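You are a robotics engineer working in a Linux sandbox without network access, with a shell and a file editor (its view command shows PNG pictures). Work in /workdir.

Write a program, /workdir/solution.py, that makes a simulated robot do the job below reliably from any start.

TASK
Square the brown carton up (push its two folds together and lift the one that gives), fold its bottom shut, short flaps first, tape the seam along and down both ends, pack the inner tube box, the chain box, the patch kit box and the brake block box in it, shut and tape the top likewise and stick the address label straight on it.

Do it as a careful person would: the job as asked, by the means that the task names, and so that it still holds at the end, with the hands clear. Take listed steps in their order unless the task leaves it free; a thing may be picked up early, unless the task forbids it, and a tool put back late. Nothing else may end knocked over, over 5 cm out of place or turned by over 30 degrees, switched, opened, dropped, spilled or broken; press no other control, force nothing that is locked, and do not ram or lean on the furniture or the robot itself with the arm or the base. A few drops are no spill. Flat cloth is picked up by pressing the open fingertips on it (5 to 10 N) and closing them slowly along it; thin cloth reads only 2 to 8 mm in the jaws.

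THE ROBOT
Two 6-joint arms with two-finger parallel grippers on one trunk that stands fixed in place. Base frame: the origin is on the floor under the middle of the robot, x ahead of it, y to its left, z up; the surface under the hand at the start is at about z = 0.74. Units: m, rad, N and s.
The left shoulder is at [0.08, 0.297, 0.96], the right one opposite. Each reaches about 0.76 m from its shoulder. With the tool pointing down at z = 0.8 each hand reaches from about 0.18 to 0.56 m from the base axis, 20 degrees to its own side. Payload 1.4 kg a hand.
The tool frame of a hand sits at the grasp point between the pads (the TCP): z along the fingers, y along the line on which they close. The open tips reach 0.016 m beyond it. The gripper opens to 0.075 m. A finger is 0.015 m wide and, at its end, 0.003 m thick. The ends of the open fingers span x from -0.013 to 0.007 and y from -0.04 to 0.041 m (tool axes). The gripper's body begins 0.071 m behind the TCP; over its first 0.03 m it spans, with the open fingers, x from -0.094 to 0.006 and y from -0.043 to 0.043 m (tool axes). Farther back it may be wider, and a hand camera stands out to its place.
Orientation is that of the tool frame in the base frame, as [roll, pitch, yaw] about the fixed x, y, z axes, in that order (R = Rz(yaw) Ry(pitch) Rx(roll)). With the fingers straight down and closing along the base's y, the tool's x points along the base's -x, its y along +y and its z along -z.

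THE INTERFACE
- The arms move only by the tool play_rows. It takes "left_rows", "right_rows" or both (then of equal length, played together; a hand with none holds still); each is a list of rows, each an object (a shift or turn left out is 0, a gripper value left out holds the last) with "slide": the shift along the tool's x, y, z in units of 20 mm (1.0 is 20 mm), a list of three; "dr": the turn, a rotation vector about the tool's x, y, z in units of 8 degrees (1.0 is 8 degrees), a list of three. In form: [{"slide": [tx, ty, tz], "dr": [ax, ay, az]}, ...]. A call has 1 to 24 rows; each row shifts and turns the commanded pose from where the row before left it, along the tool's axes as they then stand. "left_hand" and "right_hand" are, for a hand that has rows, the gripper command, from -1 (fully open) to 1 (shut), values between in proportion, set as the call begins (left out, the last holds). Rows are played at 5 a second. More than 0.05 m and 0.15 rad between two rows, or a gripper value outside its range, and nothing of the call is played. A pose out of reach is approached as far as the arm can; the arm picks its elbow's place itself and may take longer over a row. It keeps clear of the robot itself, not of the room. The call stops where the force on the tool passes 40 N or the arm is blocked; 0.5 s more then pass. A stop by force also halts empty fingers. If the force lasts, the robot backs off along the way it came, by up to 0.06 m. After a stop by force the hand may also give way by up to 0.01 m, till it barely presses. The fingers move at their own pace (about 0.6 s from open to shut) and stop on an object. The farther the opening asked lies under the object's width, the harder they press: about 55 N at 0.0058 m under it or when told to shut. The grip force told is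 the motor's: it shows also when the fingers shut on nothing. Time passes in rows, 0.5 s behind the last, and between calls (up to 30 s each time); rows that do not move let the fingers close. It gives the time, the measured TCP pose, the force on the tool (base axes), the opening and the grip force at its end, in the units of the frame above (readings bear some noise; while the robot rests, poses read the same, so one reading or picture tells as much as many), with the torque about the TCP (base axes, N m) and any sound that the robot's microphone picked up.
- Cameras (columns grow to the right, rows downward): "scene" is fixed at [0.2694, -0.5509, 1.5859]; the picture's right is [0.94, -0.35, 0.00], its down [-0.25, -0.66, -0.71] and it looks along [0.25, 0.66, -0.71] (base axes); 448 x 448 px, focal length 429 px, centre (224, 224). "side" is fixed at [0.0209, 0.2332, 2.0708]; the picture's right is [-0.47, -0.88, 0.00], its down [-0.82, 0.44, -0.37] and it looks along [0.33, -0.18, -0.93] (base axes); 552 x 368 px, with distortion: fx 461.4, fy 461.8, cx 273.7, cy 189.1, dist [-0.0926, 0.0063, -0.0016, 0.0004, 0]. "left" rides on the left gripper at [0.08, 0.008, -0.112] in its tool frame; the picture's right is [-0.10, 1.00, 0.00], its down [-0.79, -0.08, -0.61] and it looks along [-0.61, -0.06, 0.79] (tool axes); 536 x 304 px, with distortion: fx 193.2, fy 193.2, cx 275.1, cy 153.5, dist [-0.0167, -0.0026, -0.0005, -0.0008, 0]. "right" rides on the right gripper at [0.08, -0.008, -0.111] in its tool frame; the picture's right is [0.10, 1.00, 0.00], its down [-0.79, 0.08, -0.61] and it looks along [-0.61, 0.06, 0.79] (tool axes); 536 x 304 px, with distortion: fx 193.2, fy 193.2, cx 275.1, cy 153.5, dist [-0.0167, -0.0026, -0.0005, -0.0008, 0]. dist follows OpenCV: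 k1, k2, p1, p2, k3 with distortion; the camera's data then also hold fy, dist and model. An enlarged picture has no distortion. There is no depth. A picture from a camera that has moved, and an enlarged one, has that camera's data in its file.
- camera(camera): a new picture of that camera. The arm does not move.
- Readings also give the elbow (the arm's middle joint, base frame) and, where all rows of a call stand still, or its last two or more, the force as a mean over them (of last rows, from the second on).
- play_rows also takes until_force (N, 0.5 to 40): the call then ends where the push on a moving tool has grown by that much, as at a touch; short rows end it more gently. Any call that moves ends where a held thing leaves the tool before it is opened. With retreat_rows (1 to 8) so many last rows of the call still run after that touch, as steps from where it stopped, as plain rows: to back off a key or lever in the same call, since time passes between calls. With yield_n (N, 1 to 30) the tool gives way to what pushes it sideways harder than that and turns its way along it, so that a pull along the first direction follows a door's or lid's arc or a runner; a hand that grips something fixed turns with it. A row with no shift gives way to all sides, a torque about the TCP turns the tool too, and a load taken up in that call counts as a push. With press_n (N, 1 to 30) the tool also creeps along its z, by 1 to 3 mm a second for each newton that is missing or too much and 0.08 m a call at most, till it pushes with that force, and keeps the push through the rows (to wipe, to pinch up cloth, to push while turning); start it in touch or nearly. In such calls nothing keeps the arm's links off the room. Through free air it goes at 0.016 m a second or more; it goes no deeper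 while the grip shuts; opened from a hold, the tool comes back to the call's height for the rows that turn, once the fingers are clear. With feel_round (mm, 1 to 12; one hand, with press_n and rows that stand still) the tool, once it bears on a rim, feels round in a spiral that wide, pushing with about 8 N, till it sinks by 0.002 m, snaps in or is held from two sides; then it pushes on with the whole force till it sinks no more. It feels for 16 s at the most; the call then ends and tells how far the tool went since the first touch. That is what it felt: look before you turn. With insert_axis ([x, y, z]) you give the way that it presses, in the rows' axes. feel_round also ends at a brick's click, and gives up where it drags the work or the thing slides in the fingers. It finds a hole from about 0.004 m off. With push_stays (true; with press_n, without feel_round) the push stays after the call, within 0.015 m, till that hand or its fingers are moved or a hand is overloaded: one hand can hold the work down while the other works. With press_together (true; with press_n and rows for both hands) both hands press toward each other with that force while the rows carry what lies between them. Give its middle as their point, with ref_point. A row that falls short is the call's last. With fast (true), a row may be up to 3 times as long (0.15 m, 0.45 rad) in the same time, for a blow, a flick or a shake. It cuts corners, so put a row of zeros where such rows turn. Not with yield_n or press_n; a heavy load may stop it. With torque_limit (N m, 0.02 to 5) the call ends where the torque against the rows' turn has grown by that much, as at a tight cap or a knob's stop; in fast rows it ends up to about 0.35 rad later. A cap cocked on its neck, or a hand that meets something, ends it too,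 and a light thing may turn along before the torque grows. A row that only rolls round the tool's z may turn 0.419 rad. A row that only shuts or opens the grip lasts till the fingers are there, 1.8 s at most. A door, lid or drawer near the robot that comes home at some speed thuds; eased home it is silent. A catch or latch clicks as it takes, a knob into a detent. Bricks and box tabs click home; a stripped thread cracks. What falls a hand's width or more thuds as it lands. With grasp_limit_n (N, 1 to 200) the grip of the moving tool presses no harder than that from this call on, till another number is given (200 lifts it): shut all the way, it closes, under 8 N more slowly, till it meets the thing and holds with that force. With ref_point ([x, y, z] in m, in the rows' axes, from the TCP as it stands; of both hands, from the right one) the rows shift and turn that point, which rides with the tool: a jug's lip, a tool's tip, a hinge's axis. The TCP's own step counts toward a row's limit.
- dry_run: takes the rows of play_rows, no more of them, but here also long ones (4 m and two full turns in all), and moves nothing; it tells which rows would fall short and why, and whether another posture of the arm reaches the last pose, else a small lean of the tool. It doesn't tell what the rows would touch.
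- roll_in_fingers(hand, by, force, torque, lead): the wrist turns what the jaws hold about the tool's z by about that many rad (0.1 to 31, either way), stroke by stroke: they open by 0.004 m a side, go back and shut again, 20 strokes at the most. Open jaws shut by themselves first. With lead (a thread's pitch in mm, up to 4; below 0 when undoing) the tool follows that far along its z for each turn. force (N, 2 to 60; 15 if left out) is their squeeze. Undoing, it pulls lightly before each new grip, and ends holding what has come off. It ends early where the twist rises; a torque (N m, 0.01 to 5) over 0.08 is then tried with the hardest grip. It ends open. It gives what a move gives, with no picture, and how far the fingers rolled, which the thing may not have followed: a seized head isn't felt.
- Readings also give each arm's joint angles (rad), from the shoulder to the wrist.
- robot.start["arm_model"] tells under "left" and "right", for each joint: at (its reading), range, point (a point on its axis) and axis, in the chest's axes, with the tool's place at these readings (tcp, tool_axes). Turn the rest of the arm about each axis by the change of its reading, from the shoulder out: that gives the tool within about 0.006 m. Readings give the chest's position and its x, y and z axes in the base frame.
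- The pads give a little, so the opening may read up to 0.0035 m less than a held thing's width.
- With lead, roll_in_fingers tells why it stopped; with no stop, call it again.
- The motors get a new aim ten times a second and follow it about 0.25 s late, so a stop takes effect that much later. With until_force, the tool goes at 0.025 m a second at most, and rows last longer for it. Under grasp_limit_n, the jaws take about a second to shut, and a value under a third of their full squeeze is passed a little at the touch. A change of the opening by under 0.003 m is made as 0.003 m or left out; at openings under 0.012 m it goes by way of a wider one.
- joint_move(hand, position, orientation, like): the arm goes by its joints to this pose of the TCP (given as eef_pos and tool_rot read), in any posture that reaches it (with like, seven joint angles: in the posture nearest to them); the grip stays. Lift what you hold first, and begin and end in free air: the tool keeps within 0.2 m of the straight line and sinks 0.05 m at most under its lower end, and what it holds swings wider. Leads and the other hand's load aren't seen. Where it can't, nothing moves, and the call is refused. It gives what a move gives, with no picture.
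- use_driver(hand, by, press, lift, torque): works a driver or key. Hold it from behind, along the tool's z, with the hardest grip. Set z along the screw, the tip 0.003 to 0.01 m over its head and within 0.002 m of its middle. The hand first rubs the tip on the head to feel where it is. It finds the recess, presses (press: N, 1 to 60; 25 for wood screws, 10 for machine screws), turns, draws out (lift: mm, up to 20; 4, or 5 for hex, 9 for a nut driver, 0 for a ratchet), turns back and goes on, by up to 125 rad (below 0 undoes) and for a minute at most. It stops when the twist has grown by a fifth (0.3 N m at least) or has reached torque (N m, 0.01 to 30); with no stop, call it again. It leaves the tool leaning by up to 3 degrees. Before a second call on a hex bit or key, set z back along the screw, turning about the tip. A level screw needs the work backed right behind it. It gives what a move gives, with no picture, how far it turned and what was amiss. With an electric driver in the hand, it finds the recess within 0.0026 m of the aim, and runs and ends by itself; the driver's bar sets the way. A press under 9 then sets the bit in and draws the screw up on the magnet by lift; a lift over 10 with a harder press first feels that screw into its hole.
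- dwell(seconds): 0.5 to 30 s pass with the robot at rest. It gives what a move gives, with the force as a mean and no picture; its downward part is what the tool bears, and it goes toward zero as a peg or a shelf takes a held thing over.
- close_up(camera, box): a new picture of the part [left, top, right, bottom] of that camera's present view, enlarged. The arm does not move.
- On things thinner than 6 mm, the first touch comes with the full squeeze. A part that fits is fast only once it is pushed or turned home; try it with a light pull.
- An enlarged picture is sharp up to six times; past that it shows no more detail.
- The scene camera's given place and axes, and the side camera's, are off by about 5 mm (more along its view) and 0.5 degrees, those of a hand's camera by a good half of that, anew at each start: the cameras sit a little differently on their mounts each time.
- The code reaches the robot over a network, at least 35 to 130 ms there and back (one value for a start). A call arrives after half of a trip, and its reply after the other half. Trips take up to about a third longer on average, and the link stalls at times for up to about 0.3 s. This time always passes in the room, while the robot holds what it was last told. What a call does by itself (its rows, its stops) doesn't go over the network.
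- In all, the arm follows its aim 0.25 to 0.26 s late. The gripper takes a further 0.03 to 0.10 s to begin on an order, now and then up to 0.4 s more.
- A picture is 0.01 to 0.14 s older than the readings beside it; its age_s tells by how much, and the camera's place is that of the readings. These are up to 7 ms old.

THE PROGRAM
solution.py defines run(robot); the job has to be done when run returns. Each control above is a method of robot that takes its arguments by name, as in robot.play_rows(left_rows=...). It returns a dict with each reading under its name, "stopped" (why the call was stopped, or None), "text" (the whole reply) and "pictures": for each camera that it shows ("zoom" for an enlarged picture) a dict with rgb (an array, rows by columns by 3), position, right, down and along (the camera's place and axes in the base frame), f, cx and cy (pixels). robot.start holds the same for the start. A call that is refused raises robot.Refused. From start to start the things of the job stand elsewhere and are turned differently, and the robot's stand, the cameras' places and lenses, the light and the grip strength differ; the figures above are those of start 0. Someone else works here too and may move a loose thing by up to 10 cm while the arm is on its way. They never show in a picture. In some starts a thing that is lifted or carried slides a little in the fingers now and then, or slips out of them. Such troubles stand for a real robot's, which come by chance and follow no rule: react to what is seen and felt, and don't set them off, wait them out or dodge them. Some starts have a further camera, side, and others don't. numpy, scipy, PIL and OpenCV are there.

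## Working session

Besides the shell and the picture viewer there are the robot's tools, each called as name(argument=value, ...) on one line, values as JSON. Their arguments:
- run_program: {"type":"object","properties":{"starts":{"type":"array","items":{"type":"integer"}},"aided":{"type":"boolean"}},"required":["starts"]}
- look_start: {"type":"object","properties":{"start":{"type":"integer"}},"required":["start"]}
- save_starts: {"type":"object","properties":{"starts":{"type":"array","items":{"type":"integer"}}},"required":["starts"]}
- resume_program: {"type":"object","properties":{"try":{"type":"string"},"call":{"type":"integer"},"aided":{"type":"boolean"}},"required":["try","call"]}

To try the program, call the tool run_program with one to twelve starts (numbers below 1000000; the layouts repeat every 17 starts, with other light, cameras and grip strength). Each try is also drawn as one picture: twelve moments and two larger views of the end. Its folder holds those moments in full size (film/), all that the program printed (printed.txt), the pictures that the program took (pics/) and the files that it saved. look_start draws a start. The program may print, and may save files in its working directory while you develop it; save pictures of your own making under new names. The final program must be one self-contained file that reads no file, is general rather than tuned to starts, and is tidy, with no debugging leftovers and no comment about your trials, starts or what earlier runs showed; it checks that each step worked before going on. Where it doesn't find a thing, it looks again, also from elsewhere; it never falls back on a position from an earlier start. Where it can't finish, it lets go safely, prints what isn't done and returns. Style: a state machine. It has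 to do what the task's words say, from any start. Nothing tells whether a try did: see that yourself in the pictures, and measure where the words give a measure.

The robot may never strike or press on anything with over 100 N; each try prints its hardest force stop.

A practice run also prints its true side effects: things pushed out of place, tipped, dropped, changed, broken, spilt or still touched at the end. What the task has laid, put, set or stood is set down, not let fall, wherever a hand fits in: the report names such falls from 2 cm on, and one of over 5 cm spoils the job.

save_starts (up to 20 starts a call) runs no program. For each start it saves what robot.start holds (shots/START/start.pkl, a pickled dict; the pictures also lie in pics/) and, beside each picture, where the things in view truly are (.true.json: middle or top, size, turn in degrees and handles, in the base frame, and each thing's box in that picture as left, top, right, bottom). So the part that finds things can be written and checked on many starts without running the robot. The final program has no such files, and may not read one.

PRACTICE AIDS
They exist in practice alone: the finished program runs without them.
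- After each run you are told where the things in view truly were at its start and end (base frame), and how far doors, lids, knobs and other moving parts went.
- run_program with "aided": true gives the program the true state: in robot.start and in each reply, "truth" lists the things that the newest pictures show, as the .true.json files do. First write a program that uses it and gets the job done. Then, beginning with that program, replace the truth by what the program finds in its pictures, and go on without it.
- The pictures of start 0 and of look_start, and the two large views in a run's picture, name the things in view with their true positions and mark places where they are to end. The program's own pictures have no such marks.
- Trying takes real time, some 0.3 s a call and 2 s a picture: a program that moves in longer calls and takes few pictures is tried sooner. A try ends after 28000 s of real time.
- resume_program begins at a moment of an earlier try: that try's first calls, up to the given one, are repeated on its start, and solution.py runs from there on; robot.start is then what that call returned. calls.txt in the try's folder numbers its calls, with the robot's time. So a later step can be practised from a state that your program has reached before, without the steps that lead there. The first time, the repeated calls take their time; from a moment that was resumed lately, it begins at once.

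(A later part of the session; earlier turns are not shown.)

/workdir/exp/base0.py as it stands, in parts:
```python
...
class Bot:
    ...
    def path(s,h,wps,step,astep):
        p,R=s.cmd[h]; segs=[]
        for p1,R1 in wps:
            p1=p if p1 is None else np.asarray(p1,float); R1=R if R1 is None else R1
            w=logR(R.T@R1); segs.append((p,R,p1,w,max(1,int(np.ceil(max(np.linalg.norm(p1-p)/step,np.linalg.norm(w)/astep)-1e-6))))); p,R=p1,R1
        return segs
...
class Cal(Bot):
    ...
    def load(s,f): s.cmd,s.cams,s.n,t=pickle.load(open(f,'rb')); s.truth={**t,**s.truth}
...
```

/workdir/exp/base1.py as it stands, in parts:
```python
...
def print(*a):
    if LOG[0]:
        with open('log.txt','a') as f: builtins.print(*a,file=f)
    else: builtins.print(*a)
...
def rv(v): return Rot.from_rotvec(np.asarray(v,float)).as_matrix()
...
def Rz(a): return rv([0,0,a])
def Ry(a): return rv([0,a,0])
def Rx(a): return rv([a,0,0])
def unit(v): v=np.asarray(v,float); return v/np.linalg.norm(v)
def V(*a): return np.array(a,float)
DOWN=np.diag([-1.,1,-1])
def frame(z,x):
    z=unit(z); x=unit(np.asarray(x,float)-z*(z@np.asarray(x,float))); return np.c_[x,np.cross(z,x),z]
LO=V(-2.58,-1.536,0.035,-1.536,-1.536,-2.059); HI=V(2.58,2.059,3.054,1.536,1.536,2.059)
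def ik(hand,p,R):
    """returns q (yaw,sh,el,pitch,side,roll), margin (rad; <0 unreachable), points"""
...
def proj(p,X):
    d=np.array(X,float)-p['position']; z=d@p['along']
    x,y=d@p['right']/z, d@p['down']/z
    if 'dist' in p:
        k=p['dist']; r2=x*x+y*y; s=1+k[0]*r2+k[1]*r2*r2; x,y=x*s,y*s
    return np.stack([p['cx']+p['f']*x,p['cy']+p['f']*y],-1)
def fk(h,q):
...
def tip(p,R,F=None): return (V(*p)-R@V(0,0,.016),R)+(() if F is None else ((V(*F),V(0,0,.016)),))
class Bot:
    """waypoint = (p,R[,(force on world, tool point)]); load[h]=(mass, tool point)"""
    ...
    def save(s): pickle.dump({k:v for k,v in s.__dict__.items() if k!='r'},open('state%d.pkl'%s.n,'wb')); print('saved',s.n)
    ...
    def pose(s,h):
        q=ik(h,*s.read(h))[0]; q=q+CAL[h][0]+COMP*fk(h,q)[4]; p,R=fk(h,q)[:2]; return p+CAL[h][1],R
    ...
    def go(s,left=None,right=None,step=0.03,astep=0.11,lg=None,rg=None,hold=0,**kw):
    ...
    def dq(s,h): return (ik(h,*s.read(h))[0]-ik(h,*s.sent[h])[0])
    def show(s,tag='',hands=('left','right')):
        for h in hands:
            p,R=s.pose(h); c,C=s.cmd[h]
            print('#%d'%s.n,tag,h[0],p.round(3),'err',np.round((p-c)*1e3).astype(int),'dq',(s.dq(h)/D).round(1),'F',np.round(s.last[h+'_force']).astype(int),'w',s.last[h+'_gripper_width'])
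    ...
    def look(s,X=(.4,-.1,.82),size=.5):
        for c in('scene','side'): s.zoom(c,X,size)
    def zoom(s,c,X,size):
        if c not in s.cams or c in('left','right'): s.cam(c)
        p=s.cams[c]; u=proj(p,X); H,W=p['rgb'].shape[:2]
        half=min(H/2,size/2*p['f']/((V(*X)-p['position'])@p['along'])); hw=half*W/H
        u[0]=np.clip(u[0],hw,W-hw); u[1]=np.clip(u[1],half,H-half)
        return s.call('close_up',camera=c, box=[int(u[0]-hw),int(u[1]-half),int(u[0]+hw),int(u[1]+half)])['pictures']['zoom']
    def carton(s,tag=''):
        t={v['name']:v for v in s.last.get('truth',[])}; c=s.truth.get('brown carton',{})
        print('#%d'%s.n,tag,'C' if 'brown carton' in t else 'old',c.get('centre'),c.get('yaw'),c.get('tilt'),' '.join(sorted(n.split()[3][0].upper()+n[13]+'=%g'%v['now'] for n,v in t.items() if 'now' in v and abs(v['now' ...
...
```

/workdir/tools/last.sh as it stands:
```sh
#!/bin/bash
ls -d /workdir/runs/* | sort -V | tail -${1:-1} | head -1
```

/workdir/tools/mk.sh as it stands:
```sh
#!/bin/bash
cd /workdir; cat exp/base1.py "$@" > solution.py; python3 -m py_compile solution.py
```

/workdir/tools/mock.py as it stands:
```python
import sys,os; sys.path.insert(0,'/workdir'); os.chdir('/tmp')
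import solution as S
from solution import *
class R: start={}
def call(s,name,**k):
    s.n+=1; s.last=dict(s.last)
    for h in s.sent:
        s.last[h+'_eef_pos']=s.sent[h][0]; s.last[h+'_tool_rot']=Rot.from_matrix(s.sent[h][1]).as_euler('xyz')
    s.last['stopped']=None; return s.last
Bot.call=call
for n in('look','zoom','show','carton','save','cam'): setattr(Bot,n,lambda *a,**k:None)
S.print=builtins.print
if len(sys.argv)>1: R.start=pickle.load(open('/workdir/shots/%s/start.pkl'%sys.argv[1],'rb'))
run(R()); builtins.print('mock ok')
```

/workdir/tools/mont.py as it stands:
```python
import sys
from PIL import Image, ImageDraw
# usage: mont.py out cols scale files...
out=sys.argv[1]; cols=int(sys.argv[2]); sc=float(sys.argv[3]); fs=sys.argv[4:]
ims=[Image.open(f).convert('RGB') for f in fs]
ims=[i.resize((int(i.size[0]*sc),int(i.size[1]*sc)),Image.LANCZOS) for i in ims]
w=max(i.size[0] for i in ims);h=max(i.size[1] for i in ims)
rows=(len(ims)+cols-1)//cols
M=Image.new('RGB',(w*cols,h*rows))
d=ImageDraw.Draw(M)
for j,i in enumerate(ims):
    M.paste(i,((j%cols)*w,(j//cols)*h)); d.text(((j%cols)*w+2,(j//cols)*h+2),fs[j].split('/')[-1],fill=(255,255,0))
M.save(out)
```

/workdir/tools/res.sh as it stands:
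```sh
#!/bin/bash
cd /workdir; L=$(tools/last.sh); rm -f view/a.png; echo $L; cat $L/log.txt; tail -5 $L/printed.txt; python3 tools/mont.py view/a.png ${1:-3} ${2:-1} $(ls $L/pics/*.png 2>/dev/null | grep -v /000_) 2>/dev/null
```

```bash
cd /workdir; cat > exp/lay.py <<'E'
import json,glob,numpy as np,cv2,pickle
def things(s):
    T={}
    for f in sorted(glob.glob(f'/workdir/shots/{s}/pics/*.true.json')):
        for t in json.load(open(f))['things']: T[t['name']]=t
    return T
if __name__=='__main__':
    import sys; sys.path.insert(0,'exp')
    from base1 import proj
    ims=[]
    for s in range(17):
        T=things(s); c=T.get('brown carton',{})
        st=pickle.load(open(f'shots/{s}/start.pkl','rb'))
        print(s,c.get('centre'),c.get('yaw'),'label',T.get('address label',{}).get('centre'),T.get('address label',{}).get('yaw'),'side' in st['pictures'],np.round(st['pictures']['scene']['position'],2),np.round(st['left_eef_pos'],2),np.round(st['right_eef_pos'],2))
        y,x=np.meshgrid(np.arange(.6,-.7,-1/280),np.arange(.85,0,-1/280))
        p=st['pictures'].get('side',st['pictures']['scene']); p={k:(np.array(v) if isinstance(v,list) else v) for k,v in p.items()}
        m=proj(p,np.stack([x,y,0*x+.745],-1)).astype(np.float32)
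        im=cv2.remap(p['rgb'],m[...,0],m[...,1],cv2.INTER_LINEAR); cv2.putText(im,str(s),(2,15),0,.5,(255,255,0))
        for yy in(.3,0,-.3): cv2.circle(im,(int((.6-yy)*280),int((.85-.06)*280)),3,(0,255,0),-1)
        ims.append(im)
    ims+=[0*im]*3
    cv2.imwrite('view/a.png',np.vstack([np.hstack(ims[i:i+5]) for i in range(0,20,5)])[...,::-1])
E
python3 exp/lay.py
```

```text
0 [0.45, 0.01, 0.742] -90.0 label [0.625, 0.24, 0.815] -90.0 True [ 0.27 -0.55  1.59] [0.31 0.25 0.99] [ 0.3  -0.4   0.96]
1 [0.352, -0.032, 0.742] -91.0 label [0.599, 0.275, 0.815] -95.0 True [ 0.49 -0.53  1.54] [0.32 0.23 1.01] [ 0.27 -0.    0.96]
2 [0.331, 0.069, 0.742] -80.0 label [0.513, 0.328, 0.815] -89.0 True [ 0.71 -0.47  1.46] [0.29 0.42 0.99] [0.27 0.05 0.96]
3 [0.45, -0.09, 0.742] -90.0 label [0.625, 0.14, 0.815] -90.0 True [ 0.2  -0.75  1.4 ] [0.35 0.18 0.96] [ 0.32 -0.1   0.96]
4 [0.39, -0.052, 0.742] -80.0 label [0.612, 0.159, 0.815] -88.0 True [ 0.69 -0.5   1.57] [0.33 0.22 1.01] [ 0.27 -0.06  0.98]
5 [0.415, -0.051, 0.742] -88.0 label [0.585, 0.239, 0.815] -120.0 True [ 0.76 -0.57  1.44] [0.34 0.21 0.98] [ 0.27 -0.03  0.96]
6 [0.401, -0.016, 0.742] -68.0 label [0.603, 0.174, 0.815] -59.0 True [ 0.52 -0.68  1.37] [0.33 0.22 0.96] [ 0.27 -0.03  0.96]
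7 None None label [0.704, 0.212, 0.815] -88.0 True [ 0.3  -0.49  1.6 ] [0.29 0.18 0.99] [ 0.27 -0.06  0.99]
8 [0.4, -0.04, 0.742] -90.0 label [0.575, 0.19, 0.815] -90.0 True [ 0.17 -0.62  1.51] [0.35 0.19 0.96] [ 0.26 -0.08  1.02]
9 [0.471, -0.118, 0.742] -71.0 label [0.632, 0.19, 0.815] -67.0 True [ 0.31 -0.65  1.51] [0.31 0.12 0.96] [ 0.32 -0.11  0.96]
10 [0.288, -0.08, 0.742] -76.0 label [0.521, 0.244, 0.815] -90.0 True [ 0.69 -0.61  1.42] [0.32 0.23 1.01] [ 0.27 -0.05  0.96]
11 [0.45, -0.09, 0.742] -90.0 label [0.625, 0.14, 0.815] -90.0 True [ 0.32 -0.79  1.38] [0.3  0.14 0.99] [ 0.31 -0.13  1.  ]
12 [0.414, -0.019, 0.742] -79.0 label [0.507, 0.254, 0.815] -69.0 True [ 0.62 -0.37  1.6 ] [0.33 0.31 0.96] [ 0.27 -0.02  0.96]
13 [0.251, -0.009, 0.742] -85.0 label [0.489, 0.179, 0.815] -77.0 True [ 0.13 -0.74  1.47] [0.3  0.26 0.96] [0.27 0.01 0.96]
14 [0.4, -0.04, 0.742] -90.0 label [0.575, 0.19, 0.815] -90.0 True [ 0.29 -0.67  1.49] [0.29 0.17 1.02] [ 0.27 -0.06  0.99]
15 None None label [0.675, 0.14, 0.815] -90.0 True [ 0.4  -0.75  1.44] [0.31 0.14 0.96] [ 0.26 -0.09  1.  ]
16 [0.449, -0.021, 0.742] -65.0 label [0.687, 0.215, 0.815] -97.0 True [ 0.09 -0.65  1.36] [0.28 0.18 1.01] [ 0.27 -0.03  0.96]
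```

View /workdir/view/a.png

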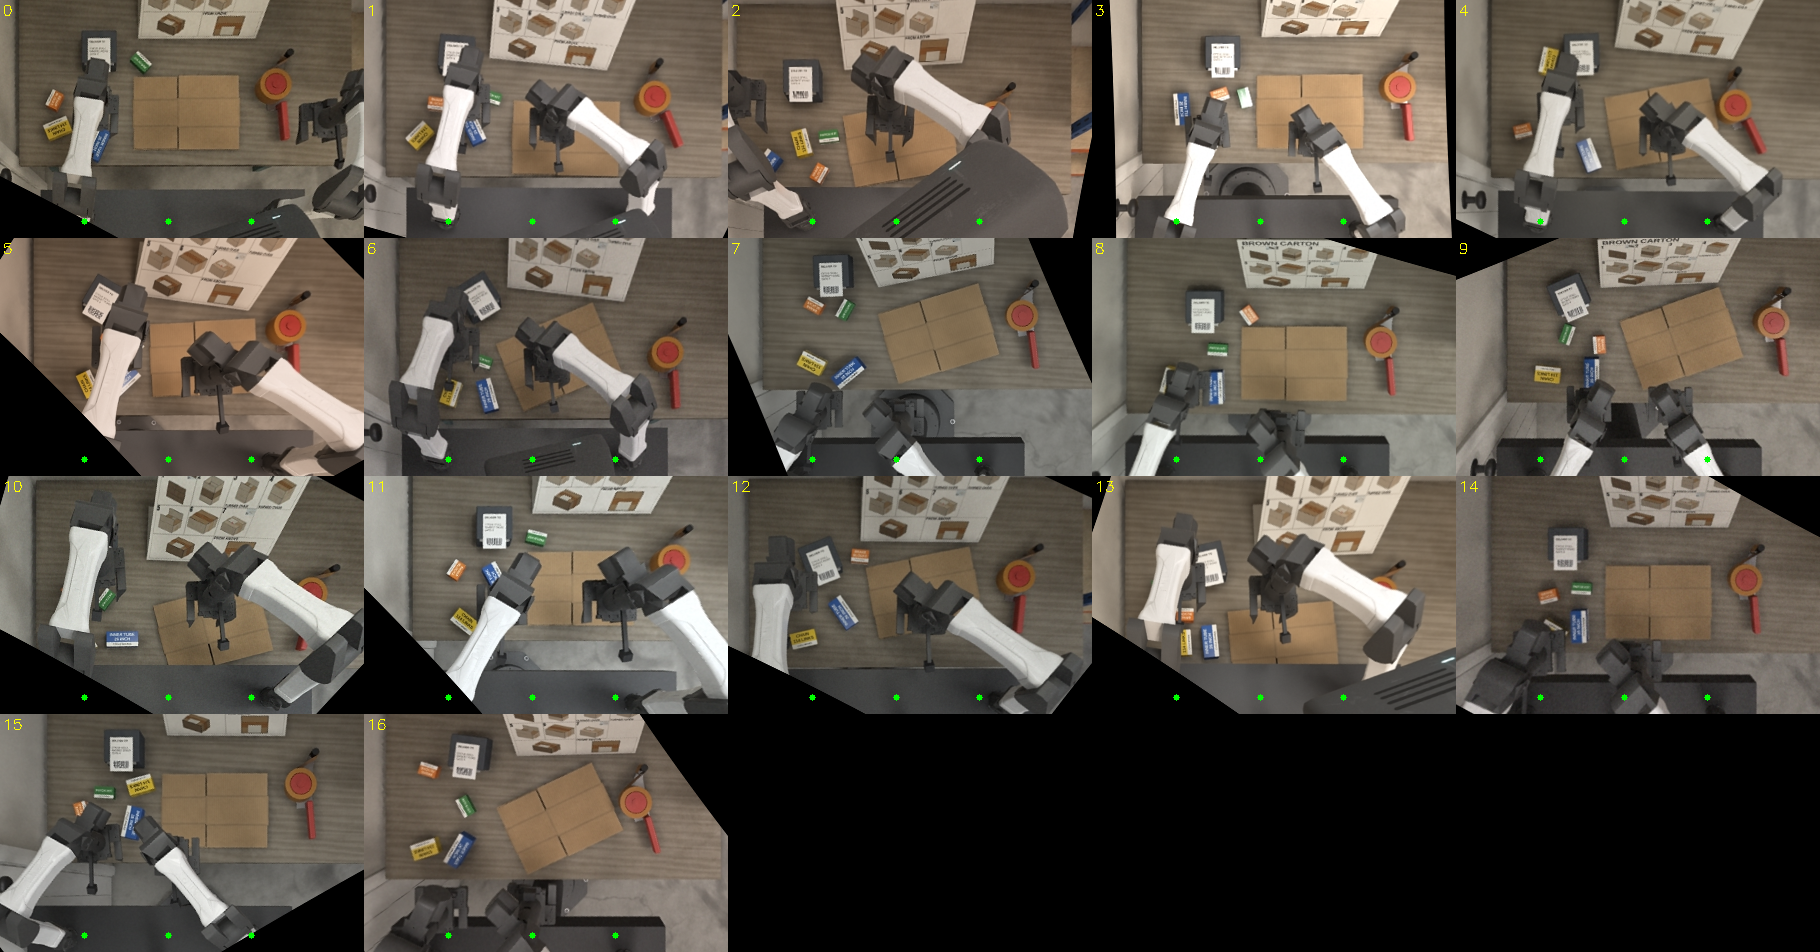

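```bash
cd /workdir; cat > /tmp/t.py <<'E'
import sys; sys.path.insert(0,'exp')
from base1 import *
UP=V(0,0,1)
def gunpose(roller,u,al,beta,xg=-.05,flip=False):
    x=-u*np.cos(al*D)-UP*np.sin(al*D); y=UP*np.cos(al*D)-u*np.sin(al*D); G=np.c_[x,y,np.cross(x,y)]
    return roller+G@V(xg-.1415,.0325,0),G@Ry(-beta*D)@(Rz(np.pi) if flip else np.eye(3))@DOWN
for h in('right',):
 for c in((.33,-.03),(.38,-.06),(.45,-.12)):
  for beta in(-20,0,20,35,50):
    o=[]
    for psi in range(0,360,15):
        u=V(np.cos(psi*D),np.sin(psi*D),0); m=9
        for H in(.845,.925):
            C=V(*c,H)
            for s,z,al in((-.126,-.05,85),(-.12,.01,85),(-.08,.012,65),(0,.012,55),(.11,.012,45),(.126,-.07,40),(.13,-.07,65)):
                m=min(m,ik(h,*gunpose(C+s*u+z*UP,u,al,beta))[1])
        if m>-.05:o.append('%d:%.2f'%(psi,m))
    print(h,c,beta,' '.join(o))
for g in((.448,-.433,5),(.33,-.47,5),(.37,-.4,-15),(.55,-.5,10),(.42,-.38,20)):
    G=Rz(g[2]*D); print(g,[round(ik('right',V(g[0],g[1],.769)+G@V(-.05,-.017,0),G@Ry(-b*D)@DOWN)[1],2) for b in(0,20,35,50,60)])
E
python3 /tmp/t.py
```

```text
right (0.33, -0.03) -20 
right (0.33, -0.03) 0 
right (0.33, -0.03) 20 
right (0.33, -0.03) 35 
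right (0.33, -0.03) 50 
right (0.38, -0.06) -20 
right (0.38, -0.06) 0 
right (0.38, -0.06) 20 
right (0.38, -0.06) 35 
right (0.38, -0.06) 50 
right (0.45, -0.12) -20 
right (0.45, -0.12) 0 
right (0.45, -0.12) 20 
right (0.45, -0.12) 35 
right (0.45, -0.12) 50 
(0.448, -0.433, 5) [np.float64(0.8), np.float64(1.02), np.float64(0.76), np.float64(0.55), np.float64(0.45)]
(0.33, -0.47, 5) [np.float64(0.95), np.float64(0.68), np.float64(0.51), np.float64(0.38), np.float64(0.33)]
(0.37, -0.4, -15) [np.float64(0.94), np.float64(0.56), np.float64(0.3), np.float64(0.07), np.float64(-0.15)]
(0.55, -0.5, 10) [np.float64(-0.02), np.float64(0.9), np.float64(1.15), np.float64(0.96), np.float64(0.85)]
(0.42, -0.38, 20) [np.float64(0.9), np.float64(0.87), np.float64(0.66), np.float64(0.49), np.float64(0.41)]
```

```bash
cd /workdir; cat >> /tmp/t.py <<'E'
print()
for h in('right','left'):
  for beta in(0,25,50,70,90):
   for H in(.845,.925):
    for al in(40,85):
      o=[]
      for psi in range(0,360,30):
        u=V(np.cos(psi*D),np.sin(psi*D),0); C=V(.38,-.06,H)
        q,m,_=ik(h,*gunpose(C+(.126 if al<60 else -.126)*u,u,al,beta))
        o.append('%5.1f'%m+'j%d'%(1+np.argmin(np.minimum(q-LO,HI-q))))
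      print(h[0],beta,H,al,' '.join(o))
E
python3 /tmp/t.py | tail -40
```

```text
r 0 0.845 40  -6.1j4  -5.3j4  -3.3j4  -0.2j6  -0.2j6  -0.2j6  -0.4j4  -0.3j4  -0.7j4  -1.4j4  -3.4j4  -5.4j4
r 0 0.845 85  -1.2j4  -0.7j4  -0.5j4  -1.0j6  -1.0j6  -1.0j6  -1.0j6  -2.5j4  -4.0j4  -4.4j4  -3.6j4  -1.9j4
r 0 0.925 40  -6.2j4  -5.5j4  -3.5j4  -0.2j6  -0.2j6  -0.2j6  -0.2j6  -0.6j4  -0.9j4  -1.5j4  -3.6j4  -5.5j4
r 0 0.925 85  -1.4j4  -1.0j4  -0.8j4  -1.0j6  -1.0j6  -1.0j6  -1.0j6  -2.8j4  -4.2j4  -4.7j4  -3.9j4  -2.2j4
r 25 0.845 40  -7.7j4  -7.1j4  -4.8j4  -0.8j4  -0.9j6  -0.5j6  -0.1j6  -0.0j4  -0.5j4  -1.2j4  -4.1j4  -6.6j4
r 25 0.845 85  -1.1j4  -0.5j4   0.3j4  -0.9j6  -0.8j6  -0.5j6   0.1j6  -1.8j4  -3.8j4  -4.5j4  -3.9j4  -2.2j4
r 25 0.925 40  -8.1j4  -7.5j4  -5.3j4  -1.4j4  -0.9j6  -0.5j6  -0.1j6  -0.4j4  -0.8j4  -1.4j4  -4.5j4  -7.0j4
r 25 0.925 85  -1.3j4  -0.8j4   0.0j4  -0.9j6  -0.8j6  -0.5j6   0.1j6  -2.6j4  -4.5j4  -5.2j4  -4.5j4  -2.9j4
r 50 0.845 40  -8.8j4  -8.6j4  -6.6j4  -3.3j4  -0.3j6  -1.0j6  -0.5j6   0.2j4  -0.2j4  -1.0j4  -4.0j4  -7.1j4
r 50 0.845 85  -0.8j4  -0.3j4   0.2j4  -0.7j6  -0.8j6  -0.3j6   0.2j6  -1.7j4  -3.3j4  -3.8j4  -3.3j4  -1.8j4
r 50 0.925 40  -9.4j4  -9.2j4  -7.3j4  -4.0j4  -0.5j4  -1.0j6  -0.5j6  -0.2j4  -0.5j4  -1.2j4  -4.7j4  -7.7j4
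r 50 0.925 85  -1.1j4  -0.6j4  -0.1j4  -0.7j6  -0.8j6  -0.3j6  -0.6j4  -2.7j4  -4.3j4  -4.8j4  -4.3j4  -2.8j4
r 70 0.845 40  -9.1j4  -9.5j4  -8.0j4  -4.9j4  -1.1j4  -0.5j6  -1.1j6   0.2j4   0.0j4  -0.6j4  -3.5j4  -6.9j4
r 70 0.845 85  -0.4j4  -0.2j4   0.1j4  -0.7j6  -0.8j6  -0.3j6  -0.3j4  -1.8j4  -2.7j4  -2.9j4  -2.3j4  -1.0j4
r 70 0.925 40  -9.9j4 -10.3j4  -8.8j4  -5.7j4  -1.9j4  -0.5j6  -1.1j6   0.0j4  -0.3j4  -1.0j4  -4.2j4  -7.7j4
r 70 0.925 85  -0.9j4  -0.5j4  -0.2j4  -0.7j6  -0.8j6  -0.3j6  -1.5j4  -3.0j4  -3.9j4  -4.1j4  -3.5j4  -2.2j4
r 90 0.845 40  -9.0j4 -10.0j4  -9.0j4  -6.4j4  -2.6j4  -0.4j4  -0.6j6   0.1j2   0.3j4  -0.2j4  -2.5j4  -6.2j4
r 90 0.845 85  -0.1j4  -0.1j4  -0.1j4  -0.7j6  -0.9j6  -0.4j4  -1.2j4  -2.0j4  -2.2j4  -1.9j4  -1.0j4  -0.3j4
r 90 0.925 40  -9.8j4 -10.8j4  -9.9j4  -7.2j4  -3.5j4  -0.7j4  -0.6j6   0.3j4  -0.0j4  -0.5j4  -3.3j4  -7.1j4
r 90 0.925 85  -0.7j4  -0.5j4  -0.4j4  -0.7j6  -0.9j6  -1.4j4  -2.5j4  -3.3j4  -3.5j4  -3.1j4  -2.3j4  -1.2j4
l 0 0.845 40  -0.2j6  -0.2j6  -0.2j6  -0.2j6  -0.4j4  -0.9j4  -2.0j4  -5.3j4  -7.8j4  -8.9j4  -8.3j4  -6.1j4
l 0 0.845 85  -1.0j6  -1.0j6  -1.0j6  -1.0j6  -4.4j4  -6.3j4  -7.0j4  -6.4j4  -4.5j4  -1.9j4  -1.0j4  -0.7j4
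l 0 0.925 40  -0.2j6  -0.2j6  -0.2j6  -0.2j6  -0.7j4  -1.1j4  -2.1j4  -5.4j4  -7.9j4  -9.0j4  -8.4j4  -6.3j4
l 0 0.925 85  -1.0j6  -1.0j6  -1.0j6  -1.0j6  -4.7j4  -6.6j4  -7.3j4  -6.6j4  -4.7j4  -2.1j4  -1.3j4  -0.9j4
l 25 0.845 40  -2.9j6  -0.8j6  -0.4j6  -0.1j6   0.2j5  -0.5j4  -1.9j4  -5.8j4  -9.0j4 -10.6j4 -10.2j4  -7.7j4
l 25 0.845 85  -0.8j6  -0.9j6  -0.6j6  -0.1j6  -3.2j4  -6.0j4  -7.0j4  -6.5j4  -4.8j4  -2.2j4  -0.7j4   0.3j4
l 25 0.925 40  -3.5j6  -0.8j6  -0.4j6  -0.1j6   0.2j5  -0.8j4  -2.3j4  -6.2j4  -9.4j4 -11.0j4 -10.6j4  -8.2j4
l 25 0.925 85  -0.8j6  -0.9j6  -0.6j6  -0.2j6  -4.0j4  -6.7j4  -7.7j4  -7.2j4  -5.4j4  -2.9j4  -1.2j4  -0.0j4
l 50 0.845 40  -5.9j4  -1.1j6  -1.0j6  -0.3j6   0.4j3  -0.1j4  -1.1j4  -5.5j4  -9.3j4 -11.6j4 -11.8j4  -9.8j4
l 50 0.845 85  -0.5j6  -0.9j6  -0.4j6  -0.6j6  -3.2j4  -5.3j4  -6.2j4  -5.7j4  -4.2j4  -1.9j4  -0.5j4   0.2j4
l 50 0.925 40  -6.6j4  -1.8j6  -1.0j6  -0.3j6   0.6j5  -0.4j4  -1.8j4  -6.1j4  -9.9j4 -12.3j4 -12.5j4 -10.4j4
l 50 0.925 85  -0.5j6  -0.9j6  -0.4j6  -1.7j4  -4.3j4  -6.3j4  -7.2j4  -6.7j4  -5.1j4  -2.9j4  -0.9j4  -0.2j4
l 70 0.845 40  -7.8j4  -3.2j4  -0.7j6  -0.7j6   0.4j3   0.4j4  -0.7j4  -4.6j4  -8.9j4 -11.9j4 -12.7j4 -11.2j4
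l 70 0.845 85  -0.5j6  -1.0j6  -0.4j6  -1.7j4  -3.5j4  -4.8j4  -5.1j4  -4.5j4  -3.1j4  -1.2j4  -0.3j4   0.0j4
l 70 0.925 40  -8.6j4  -4.0j4  -0.7j6  -0.7j6   0.5j6   0.1j4  -0.9j4  -5.4j4  -9.7j4 -12.6j4 -13.5j4 -12.0j4
l 70 0.925 85  -0.5j6  -1.0j6  -1.0j6  -2.9j4  -4.7j4  -6.0j4  -6.3j4  -5.7j4  -4.3j4  -2.4j4  -0.8j4  -0.4j4
l 90 0.845 40  -9.4j4  -5.1j4  -0.7j4  -1.0j6   0.1j6   0.7j3   0.1j4  -3.3j4  -7.9j4 -11.5j4 -13.1j4 -12.3j4
l 90 0.845 85  -0.5j6  -1.0j6  -1.5j6  -2.8j4  -3.8j4  -4.2j4  -3.9j4  -3.0j4  -1.6j4  -0.5j4  -0.2j4  -0.2j4
l 90 0.925 40 -10.2j4  -5.9j4  -1.3j4  -1.0j6   0.1j6   0.5j4  -0.3j4  -4.2j4  -8.8j4 -12.3j4 -13.9j4 -13.2j4
l 90 0.925 85  -0.7j4  -1.4j6  -2.8j6  -4.1j4  -5.1j4  -5.5j4  -5.2j4  -4.2j4  -2.9j4  -1.6j4  -0.7j4  -0.8j4
```

```bash
cd /workdir
cat > exp/lib1.py <<'E'
from scipy.optimize import least_squares
UP=V(0,0,1)
SIDES=('left','back','right','front')
class Carton:
    def __init__(s,p,R,th): s.p,s.R,s.th=p,R,th; s.flap={}
    def side(s,n):
        "centre of inner face, outward normal, half height"
        d=V(-np.cos(s.th),np.sin(s.th),0); k=1 if n in('left','back') else -1
        c,o,h=(V(.11,0,0),V(d[1],-d[0],0),.047) if n in('left','right') else (.08*d,V(0,1,0),.0507)
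        return s.p+s.R@c*k,s.R@o*k,h
    def hinge(s,n,end):
        c,o,h=s.side(n); up=s.R[:,2]*(1 if end=='top' else -1); return c+.00175*o+h*up,o,up
    def on(s,n,end,a,r,off=0,along=0):
        p,o,up=s.hinge(n,end); d=up*np.cos(a*D)-o*np.sin(a*D); m=o*np.cos(a*D)+up*np.sin(a*D)
        return p+r*d+(off+.00175)*m+along*np.cross(up,o)
def fitC(b):
    T={t['name']:t for t in b.last['truth']}; C=getattr(b,'C',None)
    C=Carton(*C[:3]) if C else Carton(V(.4,-.1,.82),np.array([[0,0,1.],[1,0,0],[0,1,0]]),90*D); R0=C.R
    for n in('left','right'):
        if 'brown carton %s wall'%n in T: C.th=T['brown carton %s wall'%n]['now']*D
    def res(x):
        C.p=x[:3]; C.R=rv(x[3:])@R0; o=[]
        for n in SIDES:
            t=T.get('brown carton'+('' if n=='front' else ' %s wall'%n)); c,m,h=C.side(n)
            if t: o+=list(c+.00175*m-t['centre'])
            for e in('top','bottom'):
                t=T.get('brown carton %s %s flap'%(n,e))
                if t: o+=list(C.hinge(n,e)[0]-t['pivot'])
        return np.r_[o,1e-4*x[3:]]
    res(least_squares(res,np.r_[C.p,0,0,0]).x); b.C=(C.p,C.R,C.th); return C
def tell(b,tag=''):
    C=fitC(b); t={v['name']:v for v in b.last.get('truth',[])}
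    print('#%d'%b.n,tag,C.p.round(3),'yaw %.0f'%(np.arctan2(C.R[1,0],C.R[0,0])/D),'z',C.R[:,2].round(2),'th %.1f'%(C.th/D),' '.join(sorted(n.split()[3][0].upper()+n[13]+'=%g'%v['now'] for n,v in t.items() if 'flap' in n and abs(v['now'])>1.5)))
    return C
def poke(n,t,pit,roll):
    "tool leaning t from the wall plane into direction n (horizontal), pit about n"
    n=unit(n); dn=unit(-UP+n*n[2]); z=n*np.sin(t*D)+dn*np.cos(t*D)
    return rv(n*pit*D)@frame(z,np.cross(n,dn))@Rz(roll*D)
def margin(h,ws): return min(ik(h,w[0],w[1])[1] for w in ws)
def best(h,fn,*grids):
    import itertools
    k=max(itertools.product(*grids),key=lambda k:min(.5,margin(h,fn(*k)))-1e-4*sum(g.index(v) for g,v in zip(grids,k))); print('best',h,k,round(margin(h,fn(*k)),2)); return k
def jgo(b,**k):
    "joint-space transit"
    for h in('left','right'):
        if h in k:
            q0=ik(h,*b.cmd[h])[0]; q1=ik(h,*k[h][:2])[0]; k[h]=[fk(h,q0+(q1-q0)*f)[:2] for f in np.linspace(0,1,9)[1:]]
    b.go(**k)
def gofrom(self,b): pass
E
cat > exp/e7.py <<'E'
def run(robot):
    b=Bot(robot,'/workdir/runs/016_start14/state76.pkl'); C=tell(b)
    c=C.p-.033*C.R[:,2]; yaw=88; c1=V(.38,-.12,.93); yaw1=35; H=(('left',1),('right',-1))
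    def w(s,c,yaw,gap,F,pit,roll,dz=0):
        n=-s*V(np.cos(yaw*D),np.sin(yaw*D),0); return tip(c-n*(.1135+.005+gap)+dz*UP,poke(n,42,pit,roll),n*F)
    k={h:best(h,lambda p,p1,r:[w(s,c,yaw,.02,0,p,r),w(s,c1,yaw1,.02,0,p1,r)],[0,15,-15,30,-30],[0,15,-15,30,-30,45,-45],[30,150]) for h,s in H}
    def both(c,yaw,gap,F,i,dp=0,dz=0): return {h:w(s,c,yaw,gap,F,k[h][i]-s*dp,k[h][2],dz) for h,s in H}
    jgo(b,**both(c,yaw,.03,0,0,dz=.07)); b.go(**both(c,yaw,.02,0,0)); b.go(**both(c,yaw,0,5,0),step=.008); tell(b); b.show()
    print([b.cmd[h][1][:,0] for h,s in H])
    for dz in(.04,.08,.115): b.go(**both(c,yaw,0,5,0,dz=dz),step=.01); tell(b)
    b.show()
    for y in np.linspace(yaw,yaw1,6)[1:]: b.go(**both(c1,y,0,5,1),step=.015)
    b.show(); dp=0
    for i in range(2):
        C=tell(b); dp+=np.cross(-C.R[:,2],UP)@C.R[:,0]/D; print(dp); b.go(**both(c1,yaw1,0,5,1,dp))
    for z in(.91,.9):
        c1[2]=z; b.go(**both(c1,yaw1,0,5,1,dp),step=.005); tell(b)
    b.go(**both(c1,yaw1,.0,0,1,dp),step=.005); b.go(**both(c1,yaw1,.025,0,1,dp),step=.005); tell(b); b.save()
E
sed -i 's/cat exp\/base1.py/cat exp\/base1.py exp\/lib1.py/' tools/mk.sh; tools/mk.sh exp/e7.py; python3 tools/mock.py
```

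```text
#76  [ 0.41  -0.122  0.823] yaw 88 z [ 1.   -0.03 -0.  ] th 85.8 
best left (0, 45, 150) -0.84
best right (0, 45, 30) 0.45
#79  [ 0.41  -0.122  0.823] yaw 88 z [ 1.   -0.03 -0.  ] th 85.8 
[array([-0.8785, -0.3411,  0.3346]), array([-0.8525,  0.4016,  0.3346])]
#80  [ 0.41  -0.122  0.823] yaw 88 z [ 1.   -0.03 -0.  ] th 85.8 
#81  [ 0.41  -0.122  0.823] yaw 88 z [ 1.   -0.03 -0.  ] th 85.8 
#82  [ 0.41  -0.122  0.823] yaw 88 z [ 1.   -0.03 -0.  ] th 85.8 
LIMIT right [ 0.3646 -0.2487  0.9429] [-0.2138  0.6653  1.4885  1.5744  0.7292  0.4562]
```

```bash
cd /workdir; cat > /tmp/t.py <<'E'
import sys,itertools; sys.path.insert(0,'/workdir')
from solution import *
def gunpose(roller,u,al,beta,xg=-.06,lean=0):
    x=-u*np.cos(al*D)-UP*np.sin(al*D); y=UP*np.cos(al*D)-u*np.sin(al*D); G=rv(u*lean*D)@np.c_[x,y,np.cross(x,y)]
    return roller+G@V(xg-.1415,.0325,0),G@Ry(-beta*D)@DOWN
def rng(roller,u,beta):
    a=[al for al in range(-10,125,5) if ik('right',*gunpose(roller,u,al,beta))[1]>.05]
    return '%3d..%3d'%(a[0],a[-1]) if a else '   --   '
for c in((.33,-.03),(.40,-.05),(.44,-.12)):
  for beta in(10,30,50):
    for yaw in(15,30,45,60):
        e=V(np.cos(yaw*D),np.sin(yaw*D),0); u=-e; o=[]
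        for H in(.925,.845):
            C=V(*c,H); o+=[rng(C+s*u+z*UP,u,beta) for s,z in((-.126,-.04),(-.11,.012),(.11,.012),(.126,-.07))]+['|']
        print(c,beta,yaw,*o)
E
python3 /tmp/t.py
```

```text
(0.33, -0.03) 10 15  10.. 95   5.. 90  30..120  95..120 |  20..100  15..100  50..120  95..120 |
(0.33, -0.03) 10 30  25.. 35    --    -10..-10 -10.. 20 |  25.. 55  20.. 45 -10.. 20 -10.. 80 |
(0.33, -0.03) 10 45    --       --       --    -10.. -5 |    --       --    -10..-10 -10.. 25 |
(0.33, -0.03) 10 60    --       --       --       --    |    --       --       --       --    |
(0.33, -0.03) 30 15  10.. 85   5.. 80  35..100  45..120 |  20.. 90  15.. 90  45..115  60..120 |
(0.33, -0.03) 30 30   5.. 70   5.. 65 -10.. -5 -10.. 85 |  15.. 75  10.. 75 -10.. 85 -10..110 |
(0.33, -0.03) 30 45  10.. 50  10.. 40    --    -10..  5 |  10.. 60  10.. 55 -10..  5 -10.. 70 |
(0.33, -0.03) 30 60    --       --       --       --    |    --       --       --       --    |
(0.33, -0.03) 50 15  15.. 80  15.. 75  65.. 85  70..105 |  20.. 85  20.. 85  65..105  70..120 |
(0.33, -0.03) 50 30  10.. 70   5.. 65 -10.. 60 -10.. 90 |  20.. 80  15.. 75 -10.. 90 -10..105 |
(0.33, -0.03) 50 45   5.. 60   5.. 55    --    -10.. 10 |  10.. 70  10.. 65 -10.. 10 -10.. 90 |
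(0.33, -0.03) 50 60  10.. 50  10.. 40    --       --    |  10.. 60  10.. 55    --     10.. 70 |
(0.4, -0.05) 10 15   5.. 70   0.. 70  30.. 80  30..105 |  10.. 80   5.. 75  30..105  30..120 |
(0.4, -0.05) 10 30    --       --       --    -10..  5 |    --       --    -10..  0 -10.. 35 |
(0.4, -0.05) 10 45    --       --       --       --    |    --       --       --       --    |
(0.4, -0.05) 10 60    --       --       --       --    |    --       --       --       --    |
(0.4, -0.05) 30 15  10.. 75   5.. 70  20.. 85  35..105 |  15.. 80  10.. 75  35..100  50..115 |
(0.4, -0.05) 30 30   5.. 55   0.. 50    --    -10.. 15 |   5.. 65   5.. 60 -10.. 55 -10.. 90 |
(0.4, -0.05) 30 45    --       --       --       --    |  15.. 40    --       --      5.. 15 |
(0.4, -0.05) 30 60    --       --       --       --    |    --       --       --       --    |
(0.4, -0.05) 50 15  10.. 70   5.. 65  30.. 80  40.. 95 |  20.. 80  15.. 75  35.. 95  45..110 |
(0.4, -0.05) 50 30   5.. 65   5.. 60 -10.. 50 -10.. 80 |  15.. 70  10.. 65 -10.. 80 -10.. 95 |
(0.4, -0.05) 50 45   5.. 55   0.. 50    --       --    |   5.. 60   5.. 60    --     -5.. 80 |
(0.4, -0.05) 50 60  10.. 40    --       --       --    |  10.. 50  10.. 40    --       --    |
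(0.44, -0.12) 10 15    --       --       --    -10.. 10 |    --       --    -10.. 10 -10.. 50 |
(0.44, -0.12) 10 30    --       --       --       --    |    --       --       --    -10.. -5 |
(0.44, -0.12) 10 45    --       --       --       --    |    --       --       --       --    |
(0.44, -0.12) 10 60    --       --       --       --    |    --       --       --       --    |
(0.44, -0.12) 30 15   5.. 60   0.. 60 -10..-10 -10.. 75 |  10.. 70   5.. 65 -10.. 75 -10..100 |
(0.44, -0.12) 30 30  10.. 40  20.. 20    --       --    |  10.. 50  10.. 45    --    -10.. 50 |
(0.44, -0.12) 30 45    --       --       --       --    |    --       --       --       --    |
(0.44, -0.12) 30 60    --       --       --       --    |    --       --       --       --    |
(0.44, -0.12) 50 15  10.. 65   5.. 60 -10.. 65 -10.. 85 |  15.. 70  10.. 70 -10.. 85 -10..100 |
(0.44, -0.12) 50 30   5.. 55   0.. 50    --    -10..  5 |  10.. 65   5.. 60  -5.. 55 -10.. 85 |
(0.44, -0.12) 50 45  10.. 45  10.. 35    --       --    |  10.. 55   5.. 50    --     45.. 50 |
(0.44, -0.12) 50 60    --       --       --       --    |    --       --       --       --    |
```

```bash
cd /workdir; cat >> exp/lib1.py <<'E'
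ROLLER=V(.1415,-.0495,0)
def gunframe(u,al):
    x=-u*np.cos(al*D)-UP*np.sin(al*D); y=UP*np.cos(al*D)-u*np.sin(al*D); return np.c_[x,y,np.cross(x,y)]
def gunw(b,roller,G,F=(0,0,0)):
    gp,gR=b.grip
    return V(*roller)+G@(gp-ROLLER),G@gR,(V(*F),gR.T@(ROLLER-gp))
def gunshow(b,tag=''):
    p,R=b.pose('right'); gp,gR=b.grip; G=R@gR.T; o=p-G@gp
    t=[t for t in b.last['truth'] if 'gun' in t['name']]
    print('#%d'%b.n,tag,'roller',(o+G@ROLLER).round(3),'z',G[:,2].round(2),'dq',(b.dq('right')/D).round(1),'F',np.round(b.last['right_force']).astype(int),'slip',[np.round(G.T@(V(*x)-o-G@m)*1e3).astype(int) for x,m in((t[0]['centre'],V(0,0,0)),(t[0]['handles'][0],V(-.093,-.017,0)))] if t else None)
    for t in b.last['truth']:
        if not any(k in t['name'] for k in('carton','box','label','gun','sheet')): print('    ',t)
E
cat > exp/e9.py <<'E'
def run(robot):
    b=Bot(robot); G0=Rz(5*D); r0=V(.448,-.433,.769)+G0@ROLLER
    b.grip=(V(-.052,-.017,-.002),Ry(-30*D)@DOWN)
    p,R,_=gunw(b,r0,G0); jgo(b,right=(p-.1*R[:,2],R),left=tip((.4,.02,.8),Rx(-20*D)@DOWN),rg=.05,lg=0); b.go(right=(p,R)); gunshow(b)
    b.go(rg=0,hold=4); gunshow(b); b.show()
    b.go(right=gunw(b,r0+.05*UP,G0),step=.01); gunshow(b)
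    b.go(right=gunw(b,r0+.15*UP,G0)); gunshow(b)
    b.go(right=gunw(b,r0+.14*UP,G0@Ry(8*D))); gunshow(b); b.show()
    b.go(right=gunw(b,r0+.15*UP,G0)); gunshow(b); b.show()
    b.go(left=tip((.4,.02,.75),Rx(-20*D)@DOWN,(0,0,-12)),step=.01); b.save(); b.look((.45,-.43,.9),.4)
E
tools/mk.sh exp/e9.py; sed -i "s/^S.print=/S.gunshow=lambda *a:None\nS.print=/" tools/mock.py; python3 tools/mock.py 14
```

```text
mock ok
```

run_program(starts=[14], aided=true)

```text
start 14: the program ran to its end; ended at 15 s after 10 calls; force stops 0; side effects: spares carton left is still touched; spares gun is still touched; picture: runs/024_start14/film.png
truly, at the start (base frame, m): brown carton middle [0.4, -0.04, 0.742], turned -90.0 degrees; inner tube box middle [0.32, 0.155, 0.761], turned 2.0 degrees; brown carton inside top [0.355, -0.04, 0.823], turned -90.0 degrees; chain box middle [0.298, 0.248, 0.755], turned 59.0 degrees; patch kit box middle [0.45, 0.15, 0.752], turned -93.0 degrees; brake block box middle [0.423, 0.265, 0.755], turned -76.0 degrees; address label middle [0.575, 0.19, 0.815], turned -90.0 degrees; brown carton left bottom flap middle [0.313, -0.01, 0.748], turned to 0.0 degrees (shut 90.0, open 0.0); brown carton front bottom flap middle [0.309, -0.04, 0.742], turned to 0.0 degrees (shut 90.0, open 0.0); brown carton back bottom flap middle [0.309, -0.2, 0.751], turned to 0.0 degrees (shut 90.0, open 0.0); brown carton left wall middle [0.4, -0.01, 0.748], turned to 2.0 degrees (shut 90.0, open 0.0); brown carton right bottom flap middle [0.312, -0.23, 0.745], turned to -0.0 degrees (shut 90.0, open 0.0); brown carton back wall middle [0.4, -0.2, 0.751], turned to 178.0 degrees (shut 90.0, open 0.0); brown carton right wall middle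 [0.4, -0.23, 0.745], turned to 2.0 degrees (shut 90.0, open 0.0); brown carton left top flap middle [0.487, -0.01, 0.748], turned to 0.0 degrees (shut 90.0, open 0.0); brown carton front top flap middle [0.491, -0.04, 0.742], turned to 0.0 degrees (shut 90.0, open 0.0)
truly, at the end (base frame, m): brown carton middle [0.4, -0.04, 0.742], turned -90.0 degrees; inner tube box middle [0.32, 0.155, 0.761], turned 2.0 degrees; brown carton inside top [0.355, -0.04, 0.823], turned -90.0 degrees; chain box middle [0.298, 0.248, 0.755], turned 59.0 degrees; patch kit box middle [0.45, 0.15, 0.752], turned -93.0 degrees; brake block box middle [0.423, 0.265, 0.755], turned -76.0 degrees; address label middle [0.575, 0.19, 0.815], turned -90.0 degrees; brown carton left wall middle [0.4, -0.01, 0.748], turned to 2.0 degrees (shut 90.0, open 0.0); red tape gun middle [0.435, -0.432, 0.907], turned 4.0 degrees; brown carton left bottom flap middle [0.313, -0.01, 0.748], turned to 0.0 degrees (shut 90.0, open 0.0); brown carton left top flap middle [0.487, -0.01, 0.748], turned to 0.0 degrees (shut 90.0, open 0.0); brown carton front bottom flap middle [0.309, -0.04, 0.742], turned to 0.0 degrees (shut 90.0, open 0.0); brown carton front top flap middle [0.491, -0.04, 0.742], turned to 0.0 degrees (shut 90.0, open 0.0); brown carton back wall middle [0.4, -0.2, 0.751], turned to 178.0 degrees (shut 90.0, open 0.0); brown carton back bottom flap middle [0.309, -0.2, 0.751], turned to 0.0 degrees (shut 90.0, open 0.0); brown carton back top flap middle [0.491, -0.2, 0.751], turned to 0.0 degrees (shut 90.0, open 0.0)
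truly, parts that move: brown carton left bottom flap turns from 90 (shut) to 0 (open) degrees: 0 at the start, 0 to 0 on the way, 0 at the end; brown carton front bottom flap turns from 90 (shut) to 0 (open) degrees: 0 at the start, 0 to 0 on the way, 0 at the end; brown carton back bottom flap turns from 90 (shut) to 0 (open) degrees: 0 at the start, 0 to 0 on the way, 0 at the end; brown carton left wall turns from 90 (shut) to 0 (open) degrees: 2 at the start, 2 to 2 on the way, 2 at the end; brown carton right bottom flap turns from 90 (shut) to 0 (open) degrees: -0 at the start, -0 to -0 on the way, -0 at the end; brown carton back wall turns from 90 (shut) to 0 (open) degrees: 178 at the start, 178 to 178 on the way, 178 at the end; brown carton right wall turns from 90 (shut) to 0 (open) degrees: 2 at the start, 2 to 2 on the way, 2 at the end; brown carton left top flap turns from 90 (shut) to 0 (open) degrees: 0 at the start, 0 to 0 on the way, 0 at the end
```

```bash
cd /workdir; tools/res.sh 2 .8
```

```text
/workdir/runs/024_start14
#2  roller [ 0.592 -0.465  0.768] z [ 0.01 -0.01  1.  ] dq [ 0.1 -0.3 -0.   0.9  0.5 -0.5] F [-1  0  3] slip [array([ 2, -4, -1]), array([ 1, -2, -1])]
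#3  roller [ 0.594 -0.467  0.77 ] z [ 0. -0.  1.] dq [ 0.1 -0.1 -0.2  0.5  0.3 -0.3] F [-2  1  0] slip [array([ 0, -1, -1]), array([ 0,  0, -1])]
#3  l [0.4   0.029 0.815] err [0 3 0] dq [ 0.1 -0.2  0.1  0.4  0.4  0.7] F [-4  2  1] w 0.0
#3  r [ 0.398 -0.453  0.768] err [0 1 1] dq [ 0.1 -0.1 -0.2  0.5  0.3 -0.3] F [-2  1  0] w 0.0217
#4  roller [ 0.585 -0.468  0.803] z [ 0.04 -0.    1.  ] dq [ 0.1  1.   0.1  1.2 -0.9 -0.2] F [ 0  0 -8] slip [array([ 0,  0, -2]), array([-1,  1, -2])]
#5  roller [ 0.587 -0.471  0.908] z [0.02 0.01 1.  ] dq [-0.   0.1  1.1 -0.2 -1.  -0.2] F [ 1  0 -6] slip [array([ 0,  0, -2]), array([-1,  1, -1])]
#6  roller [ 0.59  -0.469  0.904] z [0.14 0.02 0.99] dq [-0.1 -0.3  1.3 -0.7 -0.3 -0.6] F [-5  1 -7] slip [array([-1, -1, -1]), array([-2, -1, -1])]
#6  l [0.4   0.029 0.815] err [0 3 0] dq [ 0.1 -0.2  0.1  0.4  0.4  0.7] F [-4  2  2] w 0.0
#6  r [ 0.396 -0.455  0.93 ] err [-3  0 -4] dq [-0.1 -0.3  1.3 -0.7 -0.3 -0.6] F [-5  1 -7] w 0.0217
#7  roller [ 0.575 -0.47   0.895] z [0.08 0.   1.  ] dq [ 0.2  0.3  0.2  3.8 -2.5 -0.1] F [ 6 -2 -4] slip [array([ 0,  0, -2]), array([-1,  1, -2])]
#7  l [0.4   0.029 0.815] err [0 3 0] dq [ 0.1 -0.2  0.1  0.4  0.4  0.7] F [-5  3  2] w 0.0
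#7  r [ 0.381 -0.452  0.909] err [-17   3  -8] dq [ 0.2  0.3  0.2  3.8 -2.5 -0.1] F [ 6 -2 -4] w 0.0217
saved 8
```

```bash
cd /workdir; cat > exp/e9.py <<'E'
def run(robot):
    b=Bot(robot,'/workdir/runs/024_start14/state8.pkl'); gp,gR=b.grip
    b.load['right']=(.22,gR.T@(V(.01,-.005,0)-gp))
    u=-unit([1,.1,0]); P=V(.5,-.1,.7646); G=gunframe(u,60)
    jgo(b,right=gunw(b,P+.12*UP,G)); b.go(right=gunw(b,P+.02*UP,G)); gunshow(b)
    b.zoom('scene',P,.16)
    b.go(right=gunw(b,P,G,(0,0,-6)),step=.01); gunshow(b); print(b.last['text'][:50]); b.save()
    b.zoom('scene',P,.16)
    for s in(.02,.05,.1):
        b.go(right=gunw(b,P+s*u,G,(0,0,-6)),step=.01); gunshow(b); b.carton()
    b.zoom('scene',P+.05*u,.22)
    b.go(right=gunw(b,P+.15*u+.05*UP,G),step=.01); gunshow(b); b.carton()
    b.zoom('scene',P+.08*u,.25); b.zoom('side',P+.08*u,.25); b.save()
E
tools/mk.sh exp/e9.py; python3 tools/mock.py
```

```text
time_s: 14.5
left_eef_pos: [0.3923, 0.0279, 0.7616
mock ok
```

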